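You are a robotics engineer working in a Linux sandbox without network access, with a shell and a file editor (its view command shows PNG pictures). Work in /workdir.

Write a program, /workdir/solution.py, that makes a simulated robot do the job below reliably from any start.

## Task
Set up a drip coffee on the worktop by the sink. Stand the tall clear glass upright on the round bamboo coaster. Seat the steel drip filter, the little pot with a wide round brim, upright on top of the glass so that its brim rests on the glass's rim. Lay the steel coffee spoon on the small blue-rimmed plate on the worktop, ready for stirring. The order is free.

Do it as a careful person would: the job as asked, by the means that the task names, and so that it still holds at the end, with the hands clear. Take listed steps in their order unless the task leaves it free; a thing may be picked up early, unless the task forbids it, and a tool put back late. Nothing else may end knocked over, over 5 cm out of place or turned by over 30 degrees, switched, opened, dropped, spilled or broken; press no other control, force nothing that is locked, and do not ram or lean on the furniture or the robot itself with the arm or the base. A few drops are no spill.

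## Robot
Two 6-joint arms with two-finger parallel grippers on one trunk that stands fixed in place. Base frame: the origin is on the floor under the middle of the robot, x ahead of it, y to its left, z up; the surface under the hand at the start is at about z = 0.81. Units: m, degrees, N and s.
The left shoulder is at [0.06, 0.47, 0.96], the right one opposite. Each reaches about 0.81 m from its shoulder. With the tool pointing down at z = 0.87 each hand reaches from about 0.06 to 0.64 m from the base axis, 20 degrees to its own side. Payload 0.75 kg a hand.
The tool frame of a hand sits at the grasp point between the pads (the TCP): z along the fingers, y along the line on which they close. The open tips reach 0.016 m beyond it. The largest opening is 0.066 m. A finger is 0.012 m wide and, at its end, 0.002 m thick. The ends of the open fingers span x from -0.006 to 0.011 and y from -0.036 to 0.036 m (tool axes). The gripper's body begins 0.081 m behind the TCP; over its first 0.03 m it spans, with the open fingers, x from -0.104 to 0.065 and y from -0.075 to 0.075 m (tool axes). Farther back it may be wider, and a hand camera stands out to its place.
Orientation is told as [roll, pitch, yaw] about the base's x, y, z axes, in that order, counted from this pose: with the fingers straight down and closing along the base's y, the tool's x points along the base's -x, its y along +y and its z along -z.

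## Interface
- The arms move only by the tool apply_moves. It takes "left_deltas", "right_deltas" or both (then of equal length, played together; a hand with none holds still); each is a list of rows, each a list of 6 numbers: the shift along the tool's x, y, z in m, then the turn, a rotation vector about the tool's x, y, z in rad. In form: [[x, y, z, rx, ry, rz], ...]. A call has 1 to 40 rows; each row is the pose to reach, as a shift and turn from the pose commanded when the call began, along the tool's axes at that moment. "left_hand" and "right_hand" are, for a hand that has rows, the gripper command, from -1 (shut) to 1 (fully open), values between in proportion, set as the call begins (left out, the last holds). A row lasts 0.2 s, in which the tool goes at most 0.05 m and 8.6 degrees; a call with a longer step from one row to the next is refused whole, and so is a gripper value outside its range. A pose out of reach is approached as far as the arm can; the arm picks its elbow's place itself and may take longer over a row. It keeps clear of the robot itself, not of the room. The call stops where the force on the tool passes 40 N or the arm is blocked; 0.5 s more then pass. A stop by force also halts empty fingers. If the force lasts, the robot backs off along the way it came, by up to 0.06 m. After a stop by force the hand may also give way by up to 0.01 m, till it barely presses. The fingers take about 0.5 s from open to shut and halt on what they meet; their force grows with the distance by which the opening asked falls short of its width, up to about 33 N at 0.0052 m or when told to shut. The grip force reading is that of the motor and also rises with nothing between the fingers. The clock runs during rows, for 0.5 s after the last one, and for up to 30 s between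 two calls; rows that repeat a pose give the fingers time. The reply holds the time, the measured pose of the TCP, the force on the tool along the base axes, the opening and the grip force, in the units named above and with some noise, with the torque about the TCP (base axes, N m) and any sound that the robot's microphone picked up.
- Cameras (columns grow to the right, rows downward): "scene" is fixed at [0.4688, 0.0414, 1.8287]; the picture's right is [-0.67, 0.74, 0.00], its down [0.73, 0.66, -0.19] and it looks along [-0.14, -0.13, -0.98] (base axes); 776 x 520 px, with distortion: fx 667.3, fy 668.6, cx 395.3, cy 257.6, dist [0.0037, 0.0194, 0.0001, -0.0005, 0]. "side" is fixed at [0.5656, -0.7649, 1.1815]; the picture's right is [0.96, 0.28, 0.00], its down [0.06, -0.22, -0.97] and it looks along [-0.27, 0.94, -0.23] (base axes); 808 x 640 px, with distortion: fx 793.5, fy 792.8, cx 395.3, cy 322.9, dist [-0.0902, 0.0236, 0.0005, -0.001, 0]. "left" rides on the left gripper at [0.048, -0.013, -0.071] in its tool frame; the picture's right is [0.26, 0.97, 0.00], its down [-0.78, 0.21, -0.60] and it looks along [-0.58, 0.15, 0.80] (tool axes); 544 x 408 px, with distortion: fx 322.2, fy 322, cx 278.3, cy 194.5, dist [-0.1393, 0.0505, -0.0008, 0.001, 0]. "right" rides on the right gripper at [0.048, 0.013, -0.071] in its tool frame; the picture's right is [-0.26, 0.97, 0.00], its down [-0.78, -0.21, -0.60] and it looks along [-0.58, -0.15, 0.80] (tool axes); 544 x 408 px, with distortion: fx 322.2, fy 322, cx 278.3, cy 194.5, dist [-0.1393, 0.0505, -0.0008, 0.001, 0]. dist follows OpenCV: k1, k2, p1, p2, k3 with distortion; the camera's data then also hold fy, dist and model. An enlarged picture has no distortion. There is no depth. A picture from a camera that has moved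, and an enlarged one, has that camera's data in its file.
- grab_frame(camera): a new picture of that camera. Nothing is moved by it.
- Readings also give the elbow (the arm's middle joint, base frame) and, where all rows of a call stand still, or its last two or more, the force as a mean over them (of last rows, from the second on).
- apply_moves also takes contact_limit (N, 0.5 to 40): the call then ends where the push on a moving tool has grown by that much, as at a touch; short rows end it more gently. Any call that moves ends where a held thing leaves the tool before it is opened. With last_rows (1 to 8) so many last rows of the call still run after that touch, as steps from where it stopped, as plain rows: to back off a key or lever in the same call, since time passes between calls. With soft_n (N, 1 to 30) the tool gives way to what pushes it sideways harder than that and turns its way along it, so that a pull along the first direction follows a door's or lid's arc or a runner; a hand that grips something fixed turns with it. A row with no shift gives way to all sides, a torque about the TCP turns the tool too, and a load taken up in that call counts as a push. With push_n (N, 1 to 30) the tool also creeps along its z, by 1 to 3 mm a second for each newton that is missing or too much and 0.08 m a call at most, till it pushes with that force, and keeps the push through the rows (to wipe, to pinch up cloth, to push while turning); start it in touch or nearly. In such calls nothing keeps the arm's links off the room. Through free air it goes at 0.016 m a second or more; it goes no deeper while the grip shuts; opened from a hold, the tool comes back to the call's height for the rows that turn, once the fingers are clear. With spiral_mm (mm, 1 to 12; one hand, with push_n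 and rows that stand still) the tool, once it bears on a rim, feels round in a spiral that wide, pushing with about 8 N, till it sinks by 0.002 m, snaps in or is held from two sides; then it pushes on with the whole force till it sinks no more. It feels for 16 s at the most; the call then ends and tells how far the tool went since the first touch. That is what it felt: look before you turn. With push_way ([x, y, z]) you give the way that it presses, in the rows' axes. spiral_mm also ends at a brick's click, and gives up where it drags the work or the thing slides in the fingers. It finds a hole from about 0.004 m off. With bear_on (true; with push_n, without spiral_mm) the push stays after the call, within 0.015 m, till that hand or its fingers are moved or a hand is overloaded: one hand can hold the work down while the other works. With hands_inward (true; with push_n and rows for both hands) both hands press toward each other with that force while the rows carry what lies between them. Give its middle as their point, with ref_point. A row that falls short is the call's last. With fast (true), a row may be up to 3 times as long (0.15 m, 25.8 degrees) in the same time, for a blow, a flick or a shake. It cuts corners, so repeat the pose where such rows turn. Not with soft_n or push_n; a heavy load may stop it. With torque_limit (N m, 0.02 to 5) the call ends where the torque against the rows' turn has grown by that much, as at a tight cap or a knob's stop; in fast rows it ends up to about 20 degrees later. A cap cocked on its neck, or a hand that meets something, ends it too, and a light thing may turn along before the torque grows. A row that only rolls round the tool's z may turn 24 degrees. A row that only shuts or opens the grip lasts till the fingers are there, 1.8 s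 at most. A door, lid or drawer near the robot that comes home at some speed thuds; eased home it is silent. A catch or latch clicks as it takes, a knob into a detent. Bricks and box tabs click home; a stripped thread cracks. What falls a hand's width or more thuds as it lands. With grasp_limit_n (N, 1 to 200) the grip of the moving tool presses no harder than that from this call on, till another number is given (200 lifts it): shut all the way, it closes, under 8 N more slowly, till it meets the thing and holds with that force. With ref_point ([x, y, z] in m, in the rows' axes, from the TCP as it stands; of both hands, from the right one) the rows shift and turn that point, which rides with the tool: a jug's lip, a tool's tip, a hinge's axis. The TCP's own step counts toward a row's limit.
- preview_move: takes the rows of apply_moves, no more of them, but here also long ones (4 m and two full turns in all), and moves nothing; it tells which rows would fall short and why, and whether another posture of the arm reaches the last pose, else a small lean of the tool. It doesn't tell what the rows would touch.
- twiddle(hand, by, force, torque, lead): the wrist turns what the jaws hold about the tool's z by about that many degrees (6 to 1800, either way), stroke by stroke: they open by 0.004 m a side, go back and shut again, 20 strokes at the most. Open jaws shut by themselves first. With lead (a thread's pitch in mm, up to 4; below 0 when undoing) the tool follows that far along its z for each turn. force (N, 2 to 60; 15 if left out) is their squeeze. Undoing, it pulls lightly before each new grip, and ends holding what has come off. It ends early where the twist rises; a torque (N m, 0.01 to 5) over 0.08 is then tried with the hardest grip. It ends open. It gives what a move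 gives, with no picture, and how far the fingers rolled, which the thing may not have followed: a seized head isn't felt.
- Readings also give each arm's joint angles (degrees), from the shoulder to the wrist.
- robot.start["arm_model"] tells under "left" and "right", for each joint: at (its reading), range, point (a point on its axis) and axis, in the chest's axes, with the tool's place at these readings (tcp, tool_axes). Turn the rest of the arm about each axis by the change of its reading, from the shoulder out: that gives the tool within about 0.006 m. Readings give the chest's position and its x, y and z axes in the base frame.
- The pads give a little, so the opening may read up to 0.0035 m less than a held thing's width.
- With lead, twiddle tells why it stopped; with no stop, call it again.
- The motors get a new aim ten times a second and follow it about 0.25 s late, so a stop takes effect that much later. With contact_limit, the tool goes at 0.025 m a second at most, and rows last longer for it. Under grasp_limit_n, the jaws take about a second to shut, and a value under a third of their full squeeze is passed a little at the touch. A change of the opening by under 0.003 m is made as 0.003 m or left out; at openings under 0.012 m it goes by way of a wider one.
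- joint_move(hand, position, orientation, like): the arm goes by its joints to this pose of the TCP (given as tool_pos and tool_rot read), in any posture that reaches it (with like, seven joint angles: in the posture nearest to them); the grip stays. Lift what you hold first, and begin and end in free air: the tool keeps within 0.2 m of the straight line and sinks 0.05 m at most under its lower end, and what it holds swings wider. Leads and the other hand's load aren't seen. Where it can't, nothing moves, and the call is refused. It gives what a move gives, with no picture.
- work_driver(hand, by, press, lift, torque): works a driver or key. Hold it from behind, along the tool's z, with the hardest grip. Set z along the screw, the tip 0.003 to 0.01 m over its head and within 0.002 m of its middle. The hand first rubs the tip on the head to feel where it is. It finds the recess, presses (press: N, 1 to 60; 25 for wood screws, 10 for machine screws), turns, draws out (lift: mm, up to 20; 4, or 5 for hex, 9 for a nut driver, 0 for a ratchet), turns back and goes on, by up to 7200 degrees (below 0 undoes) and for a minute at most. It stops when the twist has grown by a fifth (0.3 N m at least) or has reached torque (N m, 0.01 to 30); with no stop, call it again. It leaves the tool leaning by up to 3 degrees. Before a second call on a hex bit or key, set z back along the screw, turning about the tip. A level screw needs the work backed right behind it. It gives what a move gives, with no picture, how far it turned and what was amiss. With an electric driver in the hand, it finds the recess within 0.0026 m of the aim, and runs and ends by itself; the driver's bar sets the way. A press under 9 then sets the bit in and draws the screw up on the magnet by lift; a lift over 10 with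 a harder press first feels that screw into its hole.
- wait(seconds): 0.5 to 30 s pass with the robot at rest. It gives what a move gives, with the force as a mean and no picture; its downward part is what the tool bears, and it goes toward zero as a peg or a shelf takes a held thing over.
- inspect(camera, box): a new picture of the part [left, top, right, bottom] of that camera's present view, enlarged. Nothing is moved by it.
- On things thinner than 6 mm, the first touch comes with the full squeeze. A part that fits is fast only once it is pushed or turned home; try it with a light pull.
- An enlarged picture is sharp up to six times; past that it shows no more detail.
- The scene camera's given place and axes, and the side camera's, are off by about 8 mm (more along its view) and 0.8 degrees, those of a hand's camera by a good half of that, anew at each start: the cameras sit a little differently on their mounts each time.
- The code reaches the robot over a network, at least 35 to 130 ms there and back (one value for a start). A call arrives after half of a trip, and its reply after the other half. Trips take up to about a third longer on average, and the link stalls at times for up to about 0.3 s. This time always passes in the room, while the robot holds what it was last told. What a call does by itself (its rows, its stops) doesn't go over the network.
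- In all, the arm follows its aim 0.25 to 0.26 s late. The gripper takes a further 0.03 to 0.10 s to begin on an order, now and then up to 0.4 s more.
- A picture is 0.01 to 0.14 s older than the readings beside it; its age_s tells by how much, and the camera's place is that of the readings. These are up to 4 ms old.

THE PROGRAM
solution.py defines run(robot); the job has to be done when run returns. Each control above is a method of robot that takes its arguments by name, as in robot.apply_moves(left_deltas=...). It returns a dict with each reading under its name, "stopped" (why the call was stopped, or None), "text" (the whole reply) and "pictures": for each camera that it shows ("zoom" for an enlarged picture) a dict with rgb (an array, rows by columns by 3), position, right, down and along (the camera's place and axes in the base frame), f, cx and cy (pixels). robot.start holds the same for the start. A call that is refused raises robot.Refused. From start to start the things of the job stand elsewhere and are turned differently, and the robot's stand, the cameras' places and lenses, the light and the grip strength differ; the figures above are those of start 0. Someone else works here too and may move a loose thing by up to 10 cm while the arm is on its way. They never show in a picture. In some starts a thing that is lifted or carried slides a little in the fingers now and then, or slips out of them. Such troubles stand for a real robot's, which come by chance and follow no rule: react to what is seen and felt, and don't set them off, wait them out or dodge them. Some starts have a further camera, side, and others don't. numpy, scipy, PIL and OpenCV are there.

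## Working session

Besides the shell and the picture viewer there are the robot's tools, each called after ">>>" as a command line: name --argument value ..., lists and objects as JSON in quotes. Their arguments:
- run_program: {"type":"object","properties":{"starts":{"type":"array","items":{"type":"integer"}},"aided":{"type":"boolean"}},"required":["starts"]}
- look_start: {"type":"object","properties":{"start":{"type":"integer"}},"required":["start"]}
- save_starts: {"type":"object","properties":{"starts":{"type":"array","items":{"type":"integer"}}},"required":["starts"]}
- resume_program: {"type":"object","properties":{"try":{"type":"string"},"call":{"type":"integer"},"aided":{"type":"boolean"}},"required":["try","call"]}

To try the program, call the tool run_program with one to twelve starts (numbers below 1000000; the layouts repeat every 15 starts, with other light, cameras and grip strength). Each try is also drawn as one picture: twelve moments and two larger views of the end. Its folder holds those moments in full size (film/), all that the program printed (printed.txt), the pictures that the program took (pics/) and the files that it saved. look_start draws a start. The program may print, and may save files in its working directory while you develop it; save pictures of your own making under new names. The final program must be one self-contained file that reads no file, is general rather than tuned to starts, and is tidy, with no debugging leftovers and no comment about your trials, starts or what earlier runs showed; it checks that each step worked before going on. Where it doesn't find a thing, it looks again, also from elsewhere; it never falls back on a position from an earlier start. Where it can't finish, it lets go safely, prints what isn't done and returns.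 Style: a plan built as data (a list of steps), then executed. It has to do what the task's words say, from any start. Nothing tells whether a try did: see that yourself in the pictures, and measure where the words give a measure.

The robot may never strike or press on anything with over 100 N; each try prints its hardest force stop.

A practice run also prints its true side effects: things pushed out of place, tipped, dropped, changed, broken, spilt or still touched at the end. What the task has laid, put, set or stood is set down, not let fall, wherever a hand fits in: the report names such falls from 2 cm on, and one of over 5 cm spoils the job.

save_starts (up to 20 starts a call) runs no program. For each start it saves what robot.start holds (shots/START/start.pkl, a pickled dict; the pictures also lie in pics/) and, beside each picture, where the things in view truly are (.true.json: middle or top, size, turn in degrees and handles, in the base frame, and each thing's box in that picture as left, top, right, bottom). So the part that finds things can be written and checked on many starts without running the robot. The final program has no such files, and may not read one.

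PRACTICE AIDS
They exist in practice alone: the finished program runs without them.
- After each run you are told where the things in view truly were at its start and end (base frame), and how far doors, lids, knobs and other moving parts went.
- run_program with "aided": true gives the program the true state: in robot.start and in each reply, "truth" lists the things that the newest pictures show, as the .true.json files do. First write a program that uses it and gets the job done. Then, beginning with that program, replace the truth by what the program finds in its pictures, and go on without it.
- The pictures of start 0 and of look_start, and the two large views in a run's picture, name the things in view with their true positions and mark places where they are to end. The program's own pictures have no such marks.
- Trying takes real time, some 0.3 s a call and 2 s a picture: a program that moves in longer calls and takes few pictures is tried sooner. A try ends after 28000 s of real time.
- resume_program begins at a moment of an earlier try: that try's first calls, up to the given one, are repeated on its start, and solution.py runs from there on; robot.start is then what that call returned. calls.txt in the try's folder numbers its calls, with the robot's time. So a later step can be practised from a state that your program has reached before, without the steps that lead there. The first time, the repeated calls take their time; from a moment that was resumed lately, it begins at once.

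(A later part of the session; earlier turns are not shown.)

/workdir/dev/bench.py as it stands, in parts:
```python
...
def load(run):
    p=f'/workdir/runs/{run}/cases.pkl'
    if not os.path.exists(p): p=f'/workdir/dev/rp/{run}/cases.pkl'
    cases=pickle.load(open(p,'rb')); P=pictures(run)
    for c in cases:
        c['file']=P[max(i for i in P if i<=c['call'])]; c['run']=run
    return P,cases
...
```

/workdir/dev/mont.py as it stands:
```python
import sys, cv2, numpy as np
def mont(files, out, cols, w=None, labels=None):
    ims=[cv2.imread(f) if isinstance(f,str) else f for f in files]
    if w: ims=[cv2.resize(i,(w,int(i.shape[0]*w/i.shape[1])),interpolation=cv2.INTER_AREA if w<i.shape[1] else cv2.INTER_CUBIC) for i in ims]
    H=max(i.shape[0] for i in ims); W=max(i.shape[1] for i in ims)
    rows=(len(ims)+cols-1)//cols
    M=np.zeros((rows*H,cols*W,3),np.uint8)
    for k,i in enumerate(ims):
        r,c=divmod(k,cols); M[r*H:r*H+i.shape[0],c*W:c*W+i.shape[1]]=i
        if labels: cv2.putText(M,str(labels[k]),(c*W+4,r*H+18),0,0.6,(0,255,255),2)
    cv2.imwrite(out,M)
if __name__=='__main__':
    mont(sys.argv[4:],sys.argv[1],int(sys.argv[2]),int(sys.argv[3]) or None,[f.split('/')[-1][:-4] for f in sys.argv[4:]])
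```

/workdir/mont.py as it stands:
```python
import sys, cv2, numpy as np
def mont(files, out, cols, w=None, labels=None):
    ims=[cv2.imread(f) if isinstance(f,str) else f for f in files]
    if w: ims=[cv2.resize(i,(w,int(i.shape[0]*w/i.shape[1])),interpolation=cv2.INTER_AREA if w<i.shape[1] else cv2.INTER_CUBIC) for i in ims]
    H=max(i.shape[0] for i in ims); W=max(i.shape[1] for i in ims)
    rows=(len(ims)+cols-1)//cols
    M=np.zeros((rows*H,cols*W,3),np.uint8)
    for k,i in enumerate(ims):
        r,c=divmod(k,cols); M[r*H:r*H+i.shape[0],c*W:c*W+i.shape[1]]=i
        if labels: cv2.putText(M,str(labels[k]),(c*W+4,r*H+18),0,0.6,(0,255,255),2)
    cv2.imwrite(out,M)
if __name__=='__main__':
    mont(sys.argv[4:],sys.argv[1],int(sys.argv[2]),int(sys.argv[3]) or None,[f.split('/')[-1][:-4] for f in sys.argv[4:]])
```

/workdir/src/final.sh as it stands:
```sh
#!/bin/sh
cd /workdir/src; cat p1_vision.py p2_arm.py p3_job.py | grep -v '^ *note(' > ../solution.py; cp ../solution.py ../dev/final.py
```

View /workdir/runs/023_start50/film.png

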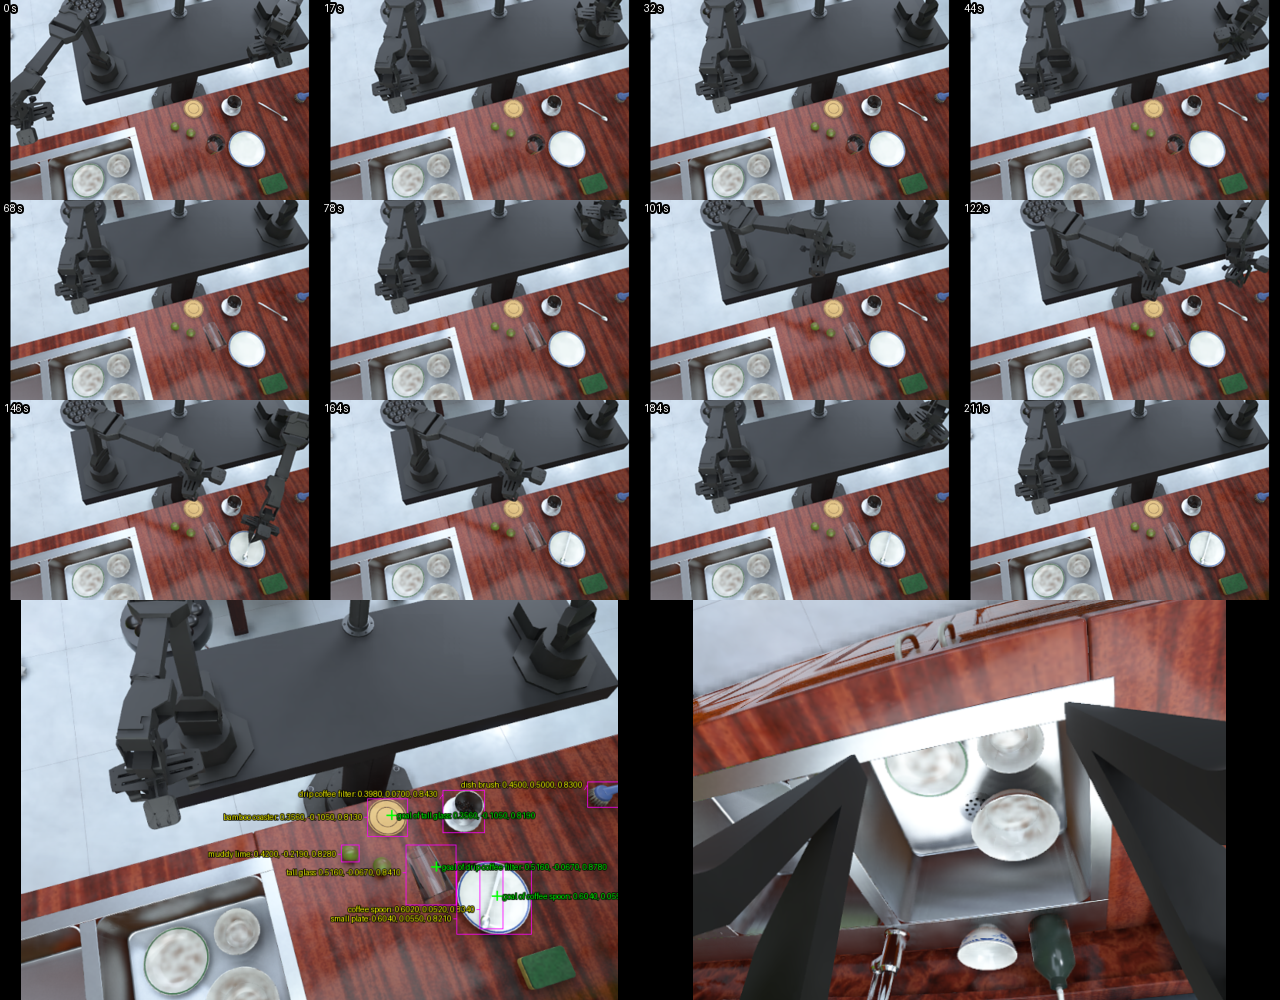

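```bash
cd /workdir && ls runs/023_start50/dbg | head; sed -n 20,30p runs/023_start50/calls.txt; ls runs/023_start50/pics | grep png | sed -n 14,32p | tr '\n' ' '; ls runs/023_start50; grep -h "MOVED" runs/0*/printed.txt | grep -v "tilt [1-9][0-9]" | awk '{print}' | cut -c1-150 | head -70
```

```text
020_confirm_coaster.jpg
024_picksees_glass.jpg
026_picksees_glass.jpg
050_confirm_plate.jpg
054_picksees_spoon.jpg
056_picksees_spoon.jpg
061_held_spoon.jpg
062_confirm_plate.jpg
064_held_spoon.jpg
066_held_spoon.jpg
20 44.8 s inspect
21 50.2 s apply_moves
22 50.3 s grab_frame
23 52.5 s apply_moves
24 52.5 s grab_frame
25 54.9 s apply_moves
26 55.0 s grab_frame
27 62.0 s apply_moves
28 68.1 s apply_moves
29 68.2 s grab_frame
30 69.1 s inspect
020_zoom.png 021_zoom.png 025_left.png 026_zoom.png 029_right.png 031_right.png 033_right.png 038_scene.png 039_zoom.png 040_zoom.png 041_zoom.png 042_zoom.png 043_scene.png 044_zoom.png 047_left.png 050_left.png 051_zoom.png 055_right.png 058_right.png calls.txt
cases.pkl
dbg
film
film.png
pics
printed.txt
solution.py
   >> MOVED glass call 14 apply_moves [0.59, -0.158, 0.868] -> [0.601, -0.093, 0.868] tilt 0 last seen at call 13
   >> MOVED glass call 15 grab_frame [0.601, -0.093, 0.868] -> [0.602, -0.084, 0.868] tilt 0 last seen at call 14
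   >> MOVED glass call 16 apply_moves [0.602, -0.084, 0.868] -> [0.603, -0.078, 0.868] tilt 0 last seen at call 15
   >> MOVED coaster call 124 apply_moves [0.32, 0.037, 0.813] -> [0.321, 0.033, 0.813] tilt 0 last seen at call 123
   >> MOVED glass call 17 apply_moves [0.546, -0.168, 0.868] -> [0.605, -0.185, 0.868] tilt 0 last seen at call 16
   >> MOVED spoon call 57 apply_moves [0.307, 0.31, 0.815] -> [0.323, 0.402, 0.815] tilt 0 last seen at call 56
   >> MOVED spoon call 54 apply_moves [0.41, 0.318, 0.815] -> [0.383, 0.362, 0.815] tilt 0 last seen at call 53
   >> MOVED glass call 17 apply_moves [0.59, -0.158, 0.868] -> [0.616, -0.252, 0.868] tilt 0 last seen at call 16
   >> MOVED glass call 17 apply_moves [0.474, -0.216, 0.868] -> [0.497, -0.309, 0.868] tilt 0 last seen at call 16
   >> MOVED glass call 15 apply_moves [0.569, -0.167, 0.868] -> [0.555, -0.222, 0.868] tilt 0 last seen at call 14
   >> MOVED glass call 17 apply_moves [0.555, -0.225, 0.868] -> [0.548, -0.255, 0.868] tilt 0 last seen at call 16
   >> MOVED glass call 15 apply_moves [0.55, -0.212, 0.868] -> [0.603, -0.198, 0.868] tilt 0 last seen at call 14
   >> MOVED glass call 43 grab_frame [0.499, 0.018, 0.868] -> [0.505, 0.018, 0.868] tilt 1 last seen at call 42
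   >> MOVED glass call 44 apply_moves [0.505, 0.018, 0.868] -> [0.597, 0.016, 0.868] tilt 0 last seen at call 43
   >> MOVED glass call 17 apply_moves [0.549, -0.032, 0.868] -> [0.591, -0.09, 0.868] tilt 0 last seen at call 16
   >> MOVED glass call 19 apply_moves [0.474, -0.216, 0.868] -> [0.557, -0.253, 0.868] tilt 0 last seen at call 18
   >> MOVED spoon call 56 apply_moves [0.397, 0.171, 0.815] -> [0.365, 0.261, 0.815] tilt 0 last seen at call 55
   >> MOVED glass call 19 apply_moves [0.586, -0.175, 0.868] -> [0.525, -0.196, 0.868] tilt 0 last seen at call 18
   >> MOVED glass call 25 apply_moves [0.59, -0.158, 0.868] -> [0.52, -0.173, 0.868] tilt 0 last seen at call 24
   >> MOVED coaster call 133 apply_moves [0.297, -0.045, 0.813] -> [0.289, -0.045, 0.813] tilt 0 last seen at call 132
   >> MOVED spoon call 62 apply_moves [0.397, 0.171, 0.815] -> [0.367, 0.099, 0.815] tilt 0 last seen at call 61
   >> MOVED glass call 23 apply_moves [0.537, -0.031, 0.868] -> [0.541, -0.029, 0.868] tilt 0 last seen at call 22
   >> MOVED glass call 24 grab_frame [0.541, -0.029, 0.868] -> [0.563, -0.019, 0.868] tilt 0 last seen at call 23
   >> MOVED glass call 25 apply_moves [0.563, -0.019, 0.868] -> [0.608, 0.002, 0.868] tilt 0 last seen at call 24
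   >> MOVED spoon call 66 apply_moves [0.419, 0.2, 0.815] -> [0.451, 0.114, 0.815] tilt 0 last seen at call 65
   >> MOVED glass call 23 apply_moves [0.59, -0.158, 0.868] -> [0.552, -0.202, 0.868] tilt 0 last seen at call 22
   >> MOVED glass call 25 apply_moves [0.552, -0.202, 0.868] -> [0.533, -0.226, 0.868] tilt 0 last seen at call 24
   >> MOVED glass call 23 apply_moves [0.537, -0.031, 0.868] -> [0.539, -0.087, 0.868] tilt 0 last seen at call 22
   >> MOVED glass call 148 apply_moves [0.298, -0.045, 0.874] -> [0.306, -0.038, 0.874] tilt 1 last seen at call 147
   >> MOVED glass call 23 apply_moves [0.547, -0.059, 0.868] -> [0.498, -0.091, 0.868] tilt 0 last seen at call 22
```

```bash
cd /workdir && P=runs/023_start50/pics; python3 dev/mont.py v/tip50.png 2 700 $P/029_right.png $P/031_right.png $P/033_right.png $P/038_scene.png; python3 - <<'E'
import pickle,numpy as np,sys,glob,re
np.set_printoptions(suppress=True,precision=3,linewidth=200)
sys.path.insert(0,'dev')
C=pickle.load(open('runs/023_start50/cases.pkl','rb'))
for c in C[:3]:
    print(c['what'],c['call'],c['truth']); 
    if c['tool'] is not None: print(c['tool'], c['opening'], 'tip',c['tool']@[0.003,0,0.016,1])
E
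for d in runs/0*; do grep -h "MOVED" $d/printed.txt 2>/dev/null | grep "tilt [1-9][0-9]" | sed "s|^|$d|" | cut -c1-170; done
```

```text
confirm 20 {'name': 'bamboo coaster', 'centre': [0.356, -0.105, 0.813], 'size': [0.094, 0.094, 0.006], 'yaw': -171.0, 'tilt': 0, 'foot_top_z': [0.81, 0.816]}
[[ 0.097  0.995  0.018  0.302]
 [ 0.964 -0.089 -0.252  0.173]
 [-0.249  0.042 -0.968  1.066]
 [ 0.     0.     0.     1.   ]] 0.0659 tip [0.302 0.172 1.049 1.   ]
pick sees 24 {'name': 'tall glass', 'centre': [0.56, -0.09, 0.868], 'size': [0.074, 0.075, 0.115], 'yaw': 39.0, 'tilt': 0, 'foot_top_z': [0.81, 0.925]}
[[-0.391 -0.868  0.307  0.5  ]
 [-0.773  0.49   0.402 -0.117]
 [-0.5   -0.08  -0.863  0.984]
 [ 0.     0.     0.     1.   ]] 0.034 tip [ 0.504 -0.113  0.969  1.   ]
pick sees 26 {'name': 'tall glass', 'centre': [0.48, -0.076, 0.869], 'size': [0.074, 0.075, 0.115], 'yaw': 47.0, 'tilt': 46, 'foot_top_z': [0.792, 0.946]}
[[-0.399 -0.863  0.309  0.513]
 [-0.768  0.499  0.402 -0.104]
 [-0.501 -0.077 -0.862  0.954]
 [ 0.     0.     0.     1.   ]] 0.0338 tip [ 0.517 -0.1    0.939  1.   ]
runs/023_start50   >> MOVED glass call 25 apply_moves [0.56, -0.09, 0.868] -> [0.48, -0.076, 0.869] tilt 46 last seen at call 24
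runs/023_start50   >> MOVED glass call 28 apply_moves [0.481, -0.075, 0.869] -> [0.516, -0.067, 0.841] tilt 86 last seen at call 27
```

View /workdir/v/tip50.png

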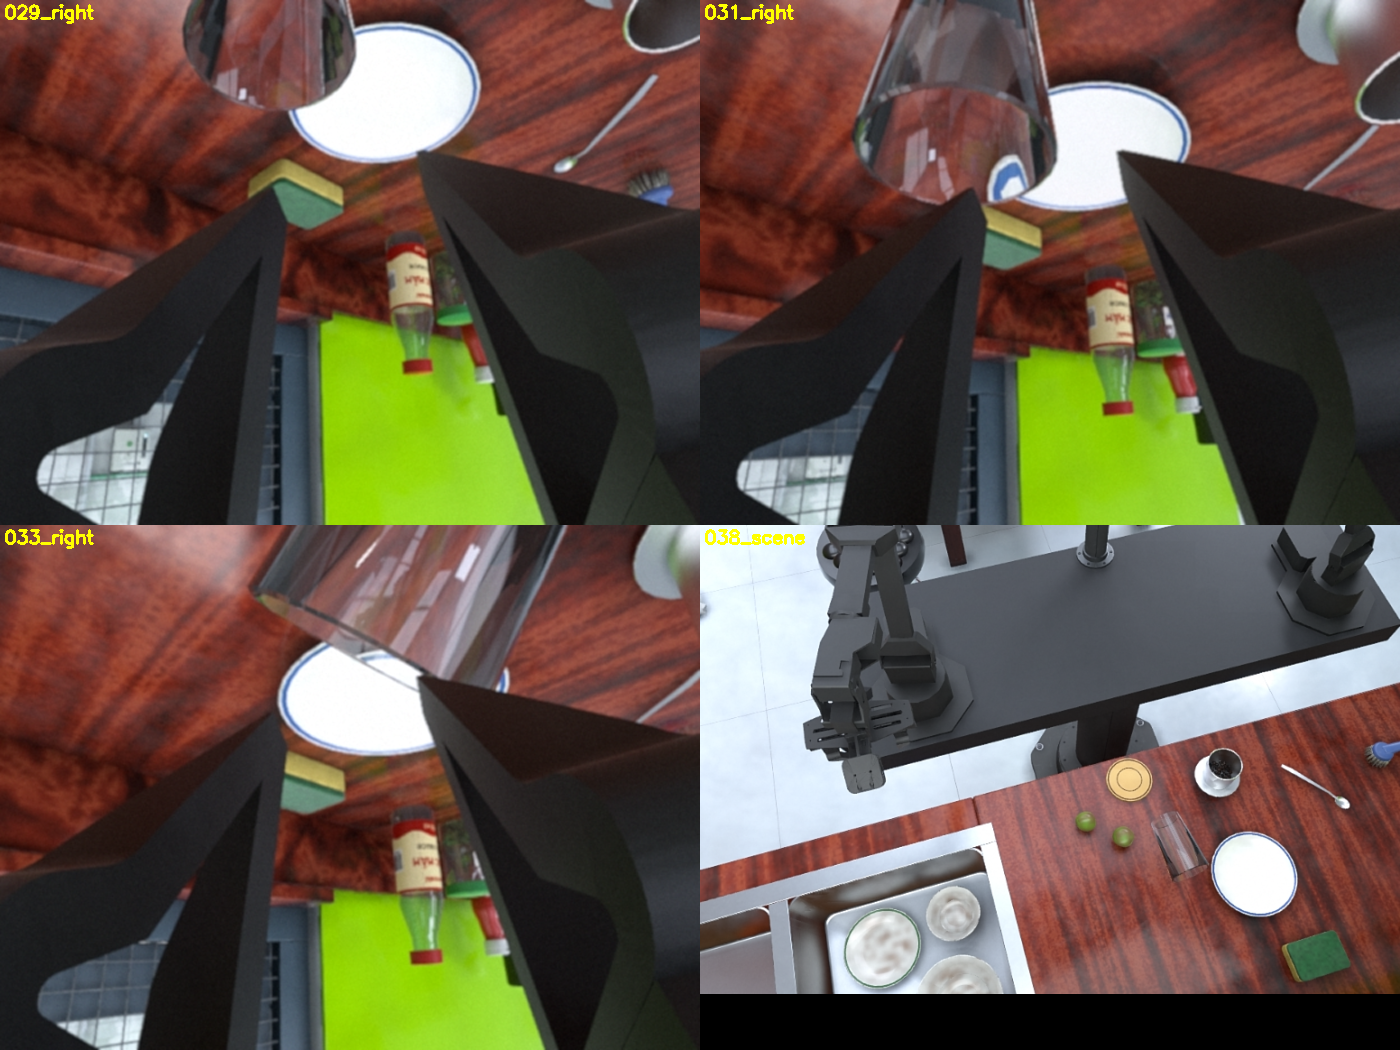

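```bash
cd /workdir && cat > solution.py <<'E'
import numpy as np
def show(r):
    g=[t for t in r.get("truth",[]) if t["name"]=="tall glass"]
    print(round(r["clock"],2), r["right_tool_pos"], [(t["centre"],t["tilt"]) for t in g])
def run(robot):
    show(robot.start)
    for i in range(14):
        show(robot.grab_frame(camera="right"))
    for k in range(3):
        robot.wait(seconds=0.5); show(robot.grab_frame(camera="right"))
    for k in range(3):
        show(robot.apply_moves(right_deltas=[[0,0,0.012,0,0,0]]))
        for i in range(6):
            show(robot.grab_frame(camera="right"))
            import time; time.sleep(0.2)
E
```

```text
(no output)
```

>>> resume_program --try "023_start50" --call 24 --aided true

```text
start 50: the program crashed; ended at 53 s after 1 calls; force stops 0; side effects: none; picture: runs/024_start50/film.png
truly, at the start (base frame, m): tall glass middle [0.56, -0.09, 0.868], turned 39.0 degrees; bamboo coaster middle [0.356, -0.105, 0.813], turned -171.0 degrees; drip coffee filter middle [0.398, 0.07, 0.843], turned -104.0 degrees; coffee spoon middle [0.473, 0.252, 0.815], turned 37.0 degrees; small plate middle [0.604, 0.055, 0.821], turned 1.0 degrees; dish brush middle [0.45, 0.5, 0.83], turned -90.0 degrees; muddy lime middle [0.47, -0.159, 0.829], turned -90.0 degrees; sink tap spout middle [0.742, -0.862, 1.154], turned to 0.0 degrees (shut 0.0, open 60.0)
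truly, at the end (base frame, m): tall glass middle [0.56, -0.09, 0.868], turned 39.0 degrees; bamboo coaster middle [0.356, -0.105, 0.813], turned -171.0 degrees; drip coffee filter middle [0.398, 0.07, 0.843], turned -104.0 degrees; coffee spoon middle [0.473, 0.252, 0.815], turned 37.0 degrees; small plate middle [0.604, 0.055, 0.821], turned 1.0 degrees; muddy lime middle [0.47, -0.159, 0.829], turned -90.0 degrees; muddy lime middle [0.42, -0.219, 0.828], turned -90.0 degrees; white tub middle [0.805, -0.239, 0.875], turned -90.0 degrees; sponge middle [0.77, 0.1, 0.826]; top window-side drawer middle [0.485, -0.038, 0.608], slid to -0.0 (shut 0.0, open 0.36); dish brush middle [0.45, 0.5, 0.83], turned -90.0 degrees
truly, parts that move: sink tap spout turns from 0 (shut) to 60 (open) degrees: 0 at the start, 0 to 0 on the way, 0 at the end; top window-side drawer slides from 0 (shut) to 360 (open) mm: -0 at the start, -0 to -0 on the way, -0 at the end
52.5 [0.5023, -0.1086, 0.9836] [([0.56, -0.09, 0.868], 0)]
Traceback (most recent call last):
  File "solution.py", line 8, in run
    show(robot.grab_frame(camera="right"))
    ~~~~^^^^^^^^^^^^^^^^^^^^^^^^^^^^^^^^^^
  File "solution.py", line 4, in show
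    print(round(r["clock"],2), r["right_tool_pos"], [(t["centre"],t["tilt"]) for t in g])
                ~^^^^^^^^^
KeyError: 'clock'
```

```bash
cd /workdir && cat > solution.py <<'E'
import time
def show(r):
    g=[t for t in r.get("truth",[]) if t["name"]=="tall glass"]
    print(r.get("clock"), r.get("right_tool_pos"), [(t["centre"],t["tilt"]) for t in g])
def run(robot):
    show(robot.start)
    for k in range(6):
        show(robot.wait(seconds=0.5)); show(robot.grab_frame(camera="right"))
    for k in range(3):
        show(robot.apply_moves(right_deltas=[[0,0,0.011,0,0,0]]))
        for i in range(5):
            show(robot.grab_frame(camera="right"))
            time.sleep(0.3)
E
```

```text
(no output)
```

>>> resume_program --try "023_start50" --call 24 --aided true

```text
start 50: the program ran to its end; ended at 67 s after 30 calls; force stops 0; side effects: sink glass tipped; picture: runs/025_start50/film.png
truly, at the start (base frame, m): tall glass middle [0.56, -0.09, 0.868], turned 39.0 degrees; bamboo coaster middle [0.356, -0.105, 0.813], turned -171.0 degrees; drip coffee filter middle [0.398, 0.07, 0.843], turned -104.0 degrees; coffee spoon middle [0.473, 0.252, 0.815], turned 37.0 degrees; small plate middle [0.604, 0.055, 0.821], turned 1.0 degrees; dish brush middle [0.45, 0.5, 0.83], turned -90.0 degrees; muddy lime middle [0.47, -0.159, 0.829], turned -90.0 degrees; sink tap spout middle [0.742, -0.862, 1.154], turned to 0.0 degrees (shut 0.0, open 60.0)
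truly, at the end (base frame, m): tall glass middle [0.508, -0.064, 0.841], turned 86.0 degrees; bamboo coaster middle [0.356, -0.105, 0.813], turned -171.0 degrees; drip coffee filter middle [0.398, 0.07, 0.843], turned -104.0 degrees; coffee spoon middle [0.473, 0.252, 0.815], turned 37.0 degrees; small plate middle [0.604, 0.055, 0.821], turned 1.0 degrees; muddy lime middle [0.47, -0.159, 0.829], turned -90.0 degrees; muddy lime middle [0.42, -0.219, 0.828], turned -90.0 degrees; white tub middle [0.805, -0.239, 0.875], turned -90.0 degrees; top window-side drawer middle [0.485, -0.038, 0.608], slid to -0.0 (shut 0.0, open 0.36); sponge middle [0.77, 0.1, 0.826]; dish brush middle [0.45, 0.5, 0.83], turned -90.0 degrees
truly, parts that move: sink tap spout turns from 0 (shut) to 60 (open) degrees: 0 at the start, 0 to 0 on the way, 0 at the end; top window-side drawer slides from 0 (shut) to 360 (open) mm: -0 at the start, -0 to -0 on the way, -0 at the end
52.5 [0.5021, -0.1086, 0.9839] [([0.56, -0.09, 0.868], 0)]
53.6 [0.5021, -0.1087, 0.9834] [([0.56, -0.09, 0.868], 0)]
None None [([0.56, -0.09, 0.868], 0)]
54.7 [0.502, -0.1088, 0.9828] [([0.56, -0.09, 0.868], 0)]
None None [([0.56, -0.09, 0.868], 0)]
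55.8 [0.5019, -0.1089, 0.9823] [([0.56, -0.09, 0.868], 0)]
None None [([0.56, -0.09, 0.868], 0)]
56.9 [0.5021, -0.1089, 0.9818] [([0.56, -0.09, 0.868], 0)]
None None [([0.56, -0.09, 0.868], 0)]
58.0 [0.502, -0.109, 0.9814] [([0.56, -0.09, 0.868], 0)]
None None [([0.56, -0.09, 0.868], 0)]
59.1 [0.5018, -0.109, 0.9813] [([0.56, -0.09, 0.868], 0)]
None None [([0.56, -0.09, 0.868], 0)]
59.9 [0.505, -0.1069, 0.9709] [([0.509, -0.085, 0.868], 0)]
None None [([0.502, -0.085, 0.87], 5)]
None None [([0.472, -0.079, 0.872], 38)]
None None [([0.51, -0.061, 0.843], 83)]
None None [([0.508, -0.064, 0.841], 86)]
None None [([0.508, -0.062, 0.841], 86)]
62.5 [0.5076, -0.1046, 0.9582] [([0.508, -0.064, 0.841], 86)]
None None [([0.508, -0.064, 0.841], 86)]
None None [([0.508, -0.064, 0.841], 86)]
None None [([0.508, -0.064, 0.841], 86)]
None None [([0.508, -0.064, 0.841], 86)]
None None [([0.508, -0.064, 0.841], 86)]
65.0 [0.5103, -0.1005, 0.9498] [([0.508, -0.064, 0.841], 86)]
None None [([0.508, -0.064, 0.841], 86)]
None None [([0.508, -0.064, 0.841], 86)]
None None [([0.508, -0.064, 0.841], 86)]
None None [([0.508, -0.064, 0.841], 86)]
None None [([0.508, -0.064, 0.841], 86)]
```

```bash
cd /workdir && sh src/final.sh && python3 -m py_compile solution.py && awk 'length>120' solution.py | wc -l; diff dev/final_021.py solution.py; python3 -c "
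print([(s,s%15) for s in [30012,30107,30213,30304,30400,30506,30602,30708,30814,30905,31011,31102]])"
```

```text
0
987a988,998
>     def pinpoint(self, name):
>         """Refine a standing thing's place, and return it as the watching hand alone sees it.
> 
>         Across its line of sight that hand knows best where the thing is; along it, the scene camera.
>         """
>         seen = self.watch(name, self.things[name], 0.018)
>         way = (seen - self.sight.pose)[:3, 3] * [1, 1, 0] / gap(seen, self.sight.pose)
>         beyond = np.clip((seen - self.things[name])[:3, 3] @ way, -0.004, 0.004)
>         self.things[name] = frame(-0.8 * beyond * way) @ seen
>         return seen
> 
1148c1159
<         target = self.things[step.onto] = self.watch(step.onto, self.things[step.onto], 0.018)
---
>         target = self.pinpoint(step.onto)
[(30012, 12), (30107, 2), (30213, 3), (30304, 4), (30400, 10), (30506, 11), (30602, 2), (30708, 3), (30814, 4), (30905, 5), (31011, 6), (31102, 7)]
```

>>> run_program --starts '[30012,30107,30213,30304,30400,30506,30601,30714,30818,30906,31018,31102]'

```text
start 30012: the program ran to its end; ended at 264 s after 141 calls; force stops 0; side effects: none; picture: runs/026_start30012/film.png
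truly, at the start (base frame, m): tall glass middle [0.537, -0.031, 0.868], turned -116.0 degrees; bamboo coaster middle [0.297, -0.045, 0.813], turned 94.0 degrees; drip coffee filter middle [0.331, 0.111, 0.843], turned -100.0 degrees; coffee spoon middle [0.307, 0.31, 0.815], turned 120.0 degrees; small plate middle [0.553, 0.166, 0.821], turned 102.0 degrees; dish brush middle [0.4, 0.45, 0.83], turned -90.0 degrees; bag of lemons middle [0.744, -0.648, 1.236], turned -90.0 degrees; soap pump middle [0.756, -0.56, 0.965], slid to -0.0 (shut 0.0, open 0.014); sink tap spout middle [0.692, -0.912, 1.154], turned to 0.0 degrees (shut 0.0, open 60.0); rice bowl middle [0.44, -0.572, 0.656], turned -90.0 degrees; bag of chayote middle [0.745, -0.47, 1.234], turned -90.0 degrees; small plate middle [0.46, -0.73, 0.639], turned -90.0 degrees
truly, at the end (base frame, m): tall glass middle [0.299, -0.048, 0.874], turned -108.0 degrees; bamboo coaster middle [0.297, -0.045, 0.813], turned 94.0 degrees; drip coffee filter middle [0.299, -0.048, 0.96], turned -131.0 degrees; coffee spoon middle [0.553, 0.166, 0.834], turned 138.0 degrees; small plate middle [0.553, 0.166, 0.821], turned 103.0 degrees; dish brush middle [0.4, 0.45, 0.83], turned -90.0 degrees; wiping cloth middle [0.49, 0.751, 0.816], its own corners [[0.371, 0.786, 0.813], [0.372, 0.782, 0.82], [0.589, 0.818, 0.819], [0.588, 0.823, 0.813]], 53% lying open; tomato ketchup bottle flip lid middle [0.73, 0.485, 1.01], turned to -0.0 degrees (shut 0.0, open 150.0)
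truly, parts that move: soap pump slides from 0 (shut) to 14 (open) mm: -0 at the start, -0 to -0 on the way, -0 at the end; sink tap spout turns from 0 (shut) to 60 (open) degrees: 0 at the start, 0 to 0 on the way, 0 at the end; tomato ketchup bottle flip lid turns from 0 (shut) to 150 (open) degrees: -0 at the start, -0 to -0 on the way, -0 at the end; top window-side drawer slides from 0 (shut) to 360 (open) mm: -0 at the start, -0 to -0 on the way, -0 at the end; basin cupboard right door turns from 0 (shut) to 100 (open) degrees: 0 at the start, 0 to 0 on the way, 0 at the end
Setback: the glass is not where it was seen
glass on the coaster: done
spoon on the plate: done
filter on the glass: done

start 30107: the program ran to its end; ended at 231 s after 126 calls; force stops 0; side effects: none; picture: runs/026_start30107/film.png
truly, at the start (base frame, m): tall glass middle [0.547, -0.059, 0.868], turned -56.0 degrees; bamboo coaster middle [0.299, -0.039, 0.813], turned 138.0 degrees; drip coffee filter middle [0.313, 0.182, 0.843], turned 84.0 degrees; coffee spoon middle [0.388, 0.315, 0.815], turned 6.0 degrees; small plate middle [0.516, 0.128, 0.821], turned 61.0 degrees; muddy lime middle [0.42, -0.096, 0.829], turned -90.0 degrees; sink tap spout middle [0.692, -0.862, 1.154], turned to 0.0 degrees (shut 0.0, open 60.0); bag of lemons middle [0.744, -0.598, 1.236], turned -90.0 degrees; dish brush middle [0.4, 0.5, 0.83], turned -90.0 degrees; muddy lime middle [0.37, -0.156, 0.828], turned -90.0 degrees; soap pump middle [0.756, -0.51, 0.965], slid to -0.0 (shut 0.0, open 0.014); opened fish sauce bottle cap middle [0.72, 0.31, 1.004], turned -90.0 degrees; small plate middle [0.46, -0.68, 0.639], turned -90.0 degrees; rice bowl middle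 [0.44, -0.522, 0.656], turned -90.0 degrees
truly, at the end (base frame, m): tall glass middle [0.301, -0.038, 0.874], turned -51.0 degrees; bamboo coaster middle [0.299, -0.039, 0.813], turned 138.0 degrees; drip coffee filter middle [0.299, -0.039, 0.96], turned 49.0 degrees; coffee spoon middle [0.514, 0.129, 0.834], turned -50.0 degrees; small plate middle [0.516, 0.128, 0.821], turned 61.0 degrees; dish brush middle [0.4, 0.5, 0.83], turned -90.0 degrees; wiping cloth middle [0.49, 0.801, 0.816], its own corners [[0.371, 0.836, 0.813], [0.372, 0.832, 0.82], [0.589, 0.868, 0.819], [0.588, 0.872, 0.813]], 53% lying open
truly, parts that move: sink tap spout turns from 0 (shut) to 60 (open) degrees: 0 at the start, 0 to 0 on the way, 0 at the end; soap pump slides from 0 (shut) to 14 (open) mm: -0 at the start, -0 to -0 on the way, -0 at the end; tomato ketchup bottle flip lid turns from 0 (shut) to 150 (open) degrees: -0 at the start, -0 to -0 on the way, -0 at the end; top window-side drawer slides from 0 (shut) to 360 (open) mm: -0 at the start, -0 to -0 on the way, -0 at the end
glass on the coaster: done
spoon on the plate: done
filter on the glass: done

start 30213: the program ran to its end; ended at 289 s after 147 calls; force stops 0; side effects: none; picture: runs/026_start30213/film.png
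truly, at the start (base frame, m): tall glass middle [0.474, -0.216, 0.868], turned 23.0 degrees; bamboo coaster middle [0.319, -0.107, 0.813], turned -92.0 degrees; drip coffee filter middle [0.341, 0.113, 0.843], turned -83.0 degrees; coffee spoon middle [0.469, 0.217, 0.815], turned -77.0 degrees; small plate middle [0.569, 0.01, 0.821], turned -3.0 degrees; muddy lime middle [0.391, -0.24, 0.829], turned -90.0 degrees; muddy lime middle [0.341, -0.3, 0.828], turned -90.0 degrees
truly, at the end (base frame, m): tall glass middle [0.319, -0.104, 0.874], turned 51.0 degrees; bamboo coaster middle [0.319, -0.107, 0.813], turned -92.0 degrees; drip coffee filter middle [0.319, -0.105, 0.96], turned -117.0 degrees; coffee spoon middle [0.552, 0.013, 0.83], turned -32.0 degrees; small plate middle [0.569, 0.01, 0.821], turned -3.0 degrees; dish brush middle [0.4, 0.5, 0.83], turned -90.0 degrees; muddy lime middle [0.341, -0.3, 0.828], turned -90.0 degrees; muddy lime middle [0.391, -0.24, 0.829], turned -90.0 degrees; wiping cloth middle [0.49, 0.801, 0.816], its own corners [[0.371, 0.836, 0.813], [0.372, 0.832, 0.82], [0.589, 0.868, 0.819], [0.588, 0.872, 0.813]], 53% lying open; tomato ketchup bottle flip lid middle [0.73, 0.535, 1.01], turned to -0.0 degrees (shut 0.0, open 150.0); flask cup middle [0.73, 0.64, 1.042], turned -90.0 degrees
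truly, parts that move: tomato ketchup bottle flip lid turns from 0 (shut) to 150 (open) degrees: -0 at the start, -0 to -0 on the way, -0 at the end; top window-side drawer slides from 0 (shut) to 360 (open) mm: -0 at the start, -0 to -0 on the way, -0 at the end; soap pump slides from 0 (shut) to 14 (open) mm: -0 at the start, -0 to -0 on the way, -0 at the end
Setback: the glass is not where it was seen
glass on the coaster: done
spoon on the plate: done
filter on the glass: done

start 30304: the program ran to its end; ended at 279 s after 148 calls; force stops 0; side effects: none; picture: runs/026_start30304/film.png
truly, at the start (base frame, m): tall glass middle [0.541, -0.125, 0.868], turned 8.0 degrees; bamboo coaster middle [0.3, -0.086, 0.813], turned -140.0 degrees; drip coffee filter middle [0.353, 0.058, 0.843], turned -160.0 degrees; coffee spoon middle [0.339, 0.228, 0.815], turned -58.0 degrees; small plate middle [0.533, 0.056, 0.821], turned -147.0 degrees; muddy lime middle [0.37, -0.192, 0.828], turned -90.0 degrees; muddy lime middle [0.42, -0.132, 0.829], turned -90.0 degrees
truly, at the end (base frame, m): tall glass middle [0.3, -0.087, 0.874], turned 17.0 degrees; bamboo coaster middle [0.3, -0.086, 0.813], turned -140.0 degrees; drip coffee filter middle [0.299, -0.088, 0.96], turned -159.0 degrees; coffee spoon middle [0.533, 0.052, 0.835], turned -31.0 degrees; small plate middle [0.533, 0.056, 0.821], turned -147.0 degrees; dish brush middle [0.4, 0.5, 0.83], turned -90.0 degrees; muddy lime middle [0.37, -0.192, 0.828], turned -90.0 degrees
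truly, parts that move: tomato ketchup bottle flip lid turns from 0 (shut) to 150 (open) degrees: -0 at the start, -0 to -0 on the way, -0 at the end; top window-side drawer slides from 0 (shut) to 360 (open) mm: -0 at the start, -0 to -0 on the way, -0 at the end; soap pump slides from 0 (shut) to 14 (open) mm: -0 at the start, -0 to -0 on the way, -0 at the end
Setback: the glass is not where it was seen
glass on the coaster: done
spoon on the plate: done
filter on the glass: done

start 30400: the program ran to its end; ended at 243 s after 130 calls; force stops 0; side effects: none; picture: runs/026_start30400/film.png
truly, at the start (base frame, m): tall glass middle [0.55, -0.146, 0.868], turned 135.0 degrees; bamboo coaster middle [0.33, -0.097, 0.813], turned 170.0 degrees; drip coffee filter middle [0.353, 0.039, 0.843], turned 94.0 degrees; coffee spoon middle [0.397, 0.171, 0.815], turned 180.0 degrees; small plate middle [0.536, 0.02, 0.821], turned -83.0 degrees; muddy lime middle [0.42, -0.209, 0.829], turned -90.0 degrees; sink tap spout middle [0.692, -0.862, 1.154], turned to 0.0 degrees (shut 0.0, open 60.0); muddy lime middle [0.37, -0.269, 0.828], turned -90.0 degrees
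truly, at the end (base frame, m): tall glass middle [0.33, -0.096, 0.874], turned 135.0 degrees; bamboo coaster middle [0.33, -0.097, 0.813], turned 170.0 degrees; drip coffee filter middle [0.33, -0.094, 0.96], turned 100.0 degrees; coffee spoon middle [0.521, 0.028, 0.83], turned -40.0 degrees; small plate middle [0.536, 0.02, 0.821], turned -83.0 degrees; muddy lime middle [0.37, -0.269, 0.828], turned -90.0 degrees
truly, parts that move: sink tap spout turns from 0 (shut) to 60 (open) degrees: 0 at the start, 0 to 0 on the way, 0 at the end; soap pump slides from 0 (shut) to 14 (open) mm: -0 at the start, -0 to -0 on the way, -0 at the end; top window-side drawer slides from 0 (shut) to 360 (open) mm: -0 at the start, -0 to -0 on the way, -0 at the end; tomato ketchup bottle flip lid turns from 0 (shut) to 150 (open) degrees: -0 at the start, -0 to -0 on the way, -0 at the end
glass on the coaster: done
spoon on the plate: done
filter on the glass: done

start 30506: the program ran to its end; ended at 244 s after 129 calls; force stops 0; side effects: none; picture: runs/026_start30506/film.png
truly, at the start (base frame, m): tall glass middle [0.55, -0.212, 0.868], turned -162.0 degrees; bamboo coaster middle [0.312, -0.139, 0.813], turned -57.0 degrees; drip coffee filter middle [0.36, 0.04, 0.843], turned 170.0 degrees; coffee spoon middle [0.47, 0.151, 0.815], turned -5.0 degrees; small plate middle [0.529, -0.018, 0.821], turned -1.0 degrees; muddy lime middle [0.42, -0.218, 0.829], turned -90.0 degrees; muddy lime middle [0.37, -0.278, 0.828], turned -90.0 degrees; sink tap spout middle [0.692, -0.912, 1.154], turned to 0.0 degrees (shut 0.0, open 60.0)
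truly, at the end (base frame, m): tall glass middle [0.311, -0.138, 0.874], turned 169.0 degrees; bamboo coaster middle [0.312, -0.138, 0.813], turned -57.0 degrees; drip coffee filter middle [0.311, -0.137, 0.96], turned 154.0 degrees; coffee spoon middle [0.518, -0.004, 0.83], turned -47.0 degrees; small plate middle [0.529, -0.018, 0.821], turned -1.0 degrees; dish brush middle [0.4, 0.45, 0.83], turned -90.0 degrees; muddy lime middle [0.37, -0.278, 0.828], turned -90.0 degrees; wiping cloth middle [0.49, 0.751, 0.816], its own corners [[0.371, 0.786, 0.813], [0.372, 0.782, 0.82], [0.589, 0.818, 0.819], [0.588, 0.822, 0.813]], 53% lying open; muddy lime middle [0.42, -0.218, 0.829], turned -90.0 degrees
truly, parts that move: sink tap spout turns from 0 (shut) to 60 (open) degrees: 0 at the start, 0 to 0 on the way, 0 at the end; soap pump slides from 0 (shut) to 14 (open) mm: -0 at the start, -0 to -0 on the way, -0 at the end; top window-side drawer slides from 0 (shut) to 360 (open) mm: -0 at the start, -0 to -0 on the way, -0 at the end
glass on the coaster: done
spoon on the plate: done
filter on the glass: done

start 30601: the program ran to its end; ended at 234 s after 125 calls; force stops 0; side effects: none; picture: runs/026_start30601/film.png
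truly, at the start (base frame, m): tall glass middle [0.59, -0.158, 0.868], turned -54.0 degrees; bamboo coaster middle [0.31, -0.094, 0.813], turned -38.0 degrees; drip coffee filter middle [0.337, 0.073, 0.843], turned -130.0 degrees; coffee spoon middle [0.478, 0.217, 0.815], turned -2.0 degrees; small plate middle [0.531, 0.08, 0.821], turned 48.0 degrees; muddy lime middle [0.42, -0.151, 0.829], turned -90.0 degrees; sink tap spout middle [0.692, -0.862, 1.154], turned to 0.0 degrees (shut 0.0, open 60.0); muddy lime middle [0.37, -0.211, 0.828], turned -90.0 degrees
truly, at the end (base frame, m): tall glass middle [0.311, -0.096, 0.874], turned -40.0 degrees; bamboo coaster middle [0.31, -0.094, 0.813], turned -38.0 degrees; drip coffee filter middle [0.31, -0.093, 0.96], turned -135.0 degrees; coffee spoon middle [0.515, 0.089, 0.83], turned -40.0 degrees; small plate middle [0.531, 0.08, 0.821], turned 48.0 degrees; dish brush middle [0.4, 0.5, 0.83], turned -90.0 degrees; wiping cloth middle [0.49, 0.801, 0.816], its own corners [[0.371, 0.836, 0.813], [0.372, 0.832, 0.82], [0.589, 0.868, 0.819], [0.588, 0.872, 0.813]], 53% lying open; muddy lime middle [0.37, -0.211, 0.828], turned -90.0 degrees
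truly, parts that move: sink tap spout turns from 0 (shut) to 60 (open) degrees: 0 at the start, 0 to 0 on the way, 0 at the end; tomato ketchup bottle flip lid turns from 0 (shut) to 150 (open) degrees: -0 at the start, -0 to -0 on the way, -0 at the end; soap pump slides from 0 (shut) to 14 (open) mm: -0 at the start, -0 to -0 on the way, -0 at the end; top window-side drawer slides from 0 (shut) to 360 (open) mm: -0 at the start, -0 to -0 on the way, -0 at the end
glass on the coaster: done
spoon on the plate: done
filter on the glass: done

start 30714: the program ran to its end; ended at 272 s after 142 calls; force stops 0; side effects: none; picture: runs/026_start30714/film.png
truly, at the start (base frame, m): tall glass middle [0.511, -0.131, 0.868], turned 33.0 degrees; bamboo coaster middle [0.329, -0.02, 0.813], turned 166.0 degrees; drip coffee filter middle [0.353, 0.129, 0.843], turned -8.0 degrees; coffee spoon middle [0.309, 0.282, 0.815], turned 50.0 degrees; small plate middle [0.556, 0.118, 0.821], turned -154.0 degrees; sink tap spout middle [0.692, -0.862, 1.154], turned to 0.0 degrees (shut 0.0, open 60.0); dish brush middle [0.4, 0.5, 0.83], turned -90.0 degrees; bag of lemons middle [0.744, -0.598, 1.236], turned -90.0 degrees; muddy lime middle [0.42, -0.107, 0.829], turned -90.0 degrees; small plate middle [0.46, -0.68, 0.639], turned -90.0 degrees
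truly, at the end (base frame, m): tall glass middle [0.33, -0.022, 0.874], turned -1.0 degrees; bamboo coaster middle [0.329, -0.02, 0.813], turned 166.0 degrees; drip coffee filter middle [0.328, -0.024, 0.96], turned -33.0 degrees; coffee spoon middle [0.569, 0.109, 0.83], turned 138.0 degrees; small plate middle [0.556, 0.118, 0.821], turned -154.0 degrees; dish brush middle [0.4, 0.5, 0.83], turned -90.0 degrees
truly, parts that move: sink tap spout turns from 0 (shut) to 60 (open) degrees: 0 at the start, 0 to 0 on the way, 0 at the end; tomato ketchup bottle flip lid turns from 0 (shut) to 150 (open) degrees: -0 at the start, -0 to -0 on the way, -0 at the end; top window-side drawer slides from 0 (shut) to 360 (open) mm: -0 at the start, -0 to -0 on the way, -0 at the end
Setback: the spoon is not where it was seen
glass on the coaster: done
spoon on the plate: done
filter on the glass: done

start 30818: the program ran to its end; ended at 274 s after 142 calls; force stops 0; side effects: none; picture: runs/026_start30818/film.png
truly, at the start (base frame, m): tall glass middle [0.546, -0.168, 0.868], turned -32.0 degrees; bamboo coaster middle [0.316, -0.155, 0.813], turned -8.0 degrees; drip coffee filter middle [0.315, 0.025, 0.843], turned 55.0 degrees; coffee spoon middle [0.415, 0.206, 0.815], turned -36.0 degrees; small plate middle [0.564, 0.011, 0.821], turned 158.0 degrees; muddy lime middle [0.42, -0.223, 0.829], turned -90.0 degrees; sink tap spout middle [0.692, -0.912, 1.154], turned to 0.0 degrees (shut 0.0, open 60.0); dish brush middle [0.4, 0.45, 0.83], turned -90.0 degrees
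truly, at the end (base frame, m): tall glass middle [0.316, -0.155, 0.874], turned -34.0 degrees; bamboo coaster middle [0.316, -0.155, 0.813], turned -8.0 degrees; drip coffee filter middle [0.317, -0.155, 0.96], turned 64.0 degrees; coffee spoon middle [0.563, 0.008, 0.835], turned -40.0 degrees; small plate middle [0.564, 0.011, 0.821], turned 158.0 degrees; dish brush middle [0.4, 0.45, 0.83], turned -90.0 degrees; muddy lime middle [0.37, -0.283, 0.828], turned -90.0 degrees; wiping cloth middle [0.49, 0.751, 0.816], its own corners [[0.371, 0.786, 0.813], [0.372, 0.782, 0.82], [0.589, 0.818, 0.819], [0.588, 0.823, 0.813]], 53% lying open; muddy lime middle [0.42, -0.223, 0.829], turned -90.0 degrees; flask cup middle [0.73, 0.59, 1.042], turned -90.0 degrees; tomato ketchup bottle flip lid middle [0.73, 0.485, 1.01], turned to -0.0 degrees (shut 0.0, open 150.0)
truly, parts that move: sink tap spout turns from 0 (shut) to 60 (open) degrees: 0 at the start, 0 to 0 on the way, 0 at the end; tomato ketchup bottle flip lid turns from 0 (shut) to 150 (open) degrees: -0 at the start, -0 to -0 on the way, -0 at the end; top window-side drawer slides from 0 (shut) to 360 (open) mm: -0 at the start, -0 to -0 on the way, -0 at the end
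Setback: the glass is not where it was seen
glass on the coaster: done
spoon on the plate: done
filter on the glass: done

start 30906: the program ran to its end; ended at 244 s after 125 calls; force stops 0; side effects: none; picture: runs/026_start30906/film.png
truly, at the start (base frame, m): tall glass middle [0.569, -0.167, 0.868], turned 154.0 degrees; bamboo coaster middle [0.347, -0.027, 0.813], turned -86.0 degrees; drip coffee filter middle [0.302, 0.098, 0.843], turned 70.0 degrees; coffee spoon middle [0.308, 0.249, 0.815], turned -106.0 degrees; small plate middle [0.522, 0.231, 0.821], turned -1.0 degrees; sink tap spout middle [0.692, -0.862, 1.154], turned to 0.0 degrees (shut 0.0, open 60.0); dish brush middle [0.4, 0.5, 0.83], turned -90.0 degrees; bag of lemons middle [0.744, -0.598, 1.236], turned -90.0 degrees; muddy lime middle [0.42, -0.147, 0.829], turned -90.0 degrees; small plate middle [0.46, -0.68, 0.639], turned -90.0 degrees; opened fish sauce bottle cap middle [0.72, 0.31, 1.004], turned -90.0 degrees
truly, at the end (base frame, m): tall glass middle [0.345, -0.029, 0.874], turned 170.0 degrees; bamboo coaster middle [0.347, -0.027, 0.813], turned -86.0 degrees; drip coffee filter middle [0.347, -0.031, 0.96], turned 62.0 degrees; coffee spoon middle [0.52, 0.228, 0.835], turned -90.0 degrees; small plate middle [0.522, 0.231, 0.821], turned -1.0 degrees; dish brush middle [0.4, 0.5, 0.83], turned -90.0 degrees; muddy lime middle [0.37, -0.207, 0.828], turned -90.0 degrees; wiping cloth middle [0.49, 0.801, 0.816], its own corners [[0.371, 0.836, 0.813], [0.372, 0.832, 0.82], [0.589, 0.868, 0.819], [0.588, 0.872, 0.813]], 53% lying open
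truly, parts that move: sink tap spout turns from 0 (shut) to 60 (open) degrees: 0 at the start, 0 to 0 on the way, 0 at the end; tomato ketchup bottle flip lid turns from 0 (shut) to 150 (open) degrees: -0 at the start, -0 to -0 on the way, -0 at the end; soap pump slides from 0 (shut) to 14 (open) mm: -0 at the start, -0 to -0 on the way, -0 at the end; top window-side drawer slides from 0 (shut) to 360 (open) mm: -0 at the start, -0 to -0 on the way, -0 at the end
glass on the coaster: done
spoon on the plate: done
filter on the glass: done

start 31018: the program ran to its end; ended at 275 s after 144 calls; force stops 0; side effects: none; picture: runs/026_start31018/film.png
truly, at the start (base frame, m): tall glass middle [0.578, -0.036, 0.868], turned -42.0 degrees; bamboo coaster middle [0.35, 0.061, 0.813], turned 118.0 degrees; drip coffee filter middle [0.3, 0.202, 0.843], turned 30.0 degrees; coffee spoon middle [0.41, 0.318, 0.815], turned 168.0 degrees; small plate middle [0.556, 0.18, 0.821], turned -97.0 degrees; dish brush middle [0.4, 0.5, 0.83], turned -90.0 degrees; bag of lemons middle [0.744, -0.598, 1.236], turned -90.0 degrees; sink tap spout middle [0.692, -0.862, 1.154], turned to 0.0 degrees (shut 0.0, open 60.0); opened fish sauce bottle cap middle [0.72, 0.31, 1.004], turned -90.0 degrees; soap pump middle [0.756, -0.51, 0.965], slid to -0.0 (shut 0.0, open 0.014); muddy lime middle [0.42, -0.044, 0.829], turned -90.0 degrees; small plate middle [0.46, -0.68, 0.639], turned -90.0 degrees; rice bowl middle [0.44, -0.522, 0.656], turned -90.0 degrees; bag of chayote middle [0.745, -0.42, 1.234], turned -90.0 degrees; rice bowl middle [0.765, -0.632, 0.842], turned -90.0 degrees; opened fish sauce bottle middle [0.72, 0.31, 0.91],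 turned -90.0 degrees
truly, at the end (base frame, m): tall glass middle [0.351, 0.06, 0.874], turned -3.0 degrees; bamboo coaster middle [0.35, 0.061, 0.813], turned 118.0 degrees; drip coffee filter middle [0.35, 0.06, 0.96], turned 11.0 degrees; coffee spoon middle [0.556, 0.178, 0.834], turned 150.0 degrees; small plate middle [0.556, 0.178, 0.821], turned -95.0 degrees; dish brush middle [0.4, 0.5, 0.83], turned -90.0 degrees
truly, parts that move: sink tap spout turns from 0 (shut) to 60 (open) degrees: 0 at the start, 0 to 0 on the way, 0 at the end; soap pump slides from 0 (shut) to 14 (open) mm: -0 at the start, -0 to -0 on the way, -0 at the end; tomato ketchup bottle flip lid turns from 0 (shut) to 150 (open) degrees: -0 at the start, -0 to -0 on the way, -0 at the end; top window-side drawer slides from 0 (shut) to 360 (open) mm: -0 at the start, -0 to -0 on the way, -0 at the end
Setback: the glass is not where it was seen
glass on the coaster: done
spoon on the plate: done
filter on the glass: done

start 31102: the program ran to its end; ended at 250 s after 134 calls; force stops 0; side effects: none; picture: runs/026_start31102/film.png
truly, at the start (base frame, m): tall glass middle [0.586, -0.175, 0.868], turned -122.0 degrees; bamboo coaster middle [0.3, -0.198, 0.813], turned 73.0 degrees; drip coffee filter middle [0.346, -0.016, 0.843], turned 126.0 degrees; coffee spoon middle [0.324, 0.18, 0.815], turned 72.0 degrees; small plate middle [0.561, 0.001, 0.821], turned -76.0 degrees; muddy lime middle [0.42, -0.23, 0.829], turned -90.0 degrees; dish brush middle [0.4, 0.4, 0.83], turned -90.0 degrees; muddy lime middle [0.37, -0.29, 0.828], turned -90.0 degrees
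truly, at the end (base frame, m): tall glass middle [0.298, -0.199, 0.874], turned -121.0 degrees; bamboo coaster middle [0.3, -0.198, 0.813], turned 73.0 degrees; drip coffee filter middle [0.299, -0.198, 0.96], turned 94.0 degrees; coffee spoon middle [0.551, 0.015, 0.83], turned -48.0 degrees; small plate middle [0.561, 0.001, 0.821], turned -76.0 degrees; dish brush middle [0.4, 0.4, 0.83], turned -90.0 degrees; muddy lime middle [0.37, -0.29, 0.828], turned -90.0 degrees; muddy lime middle [0.42, -0.23, 0.829], turned -90.0 degrees
truly, parts that move: top window-side drawer slides from 0 (shut) to 360 (open) mm: -0 at the start, -0 to -0 on the way, -0 at the end
glass on the coaster: done
spoon on the plate: done
filter on the glass: done
```

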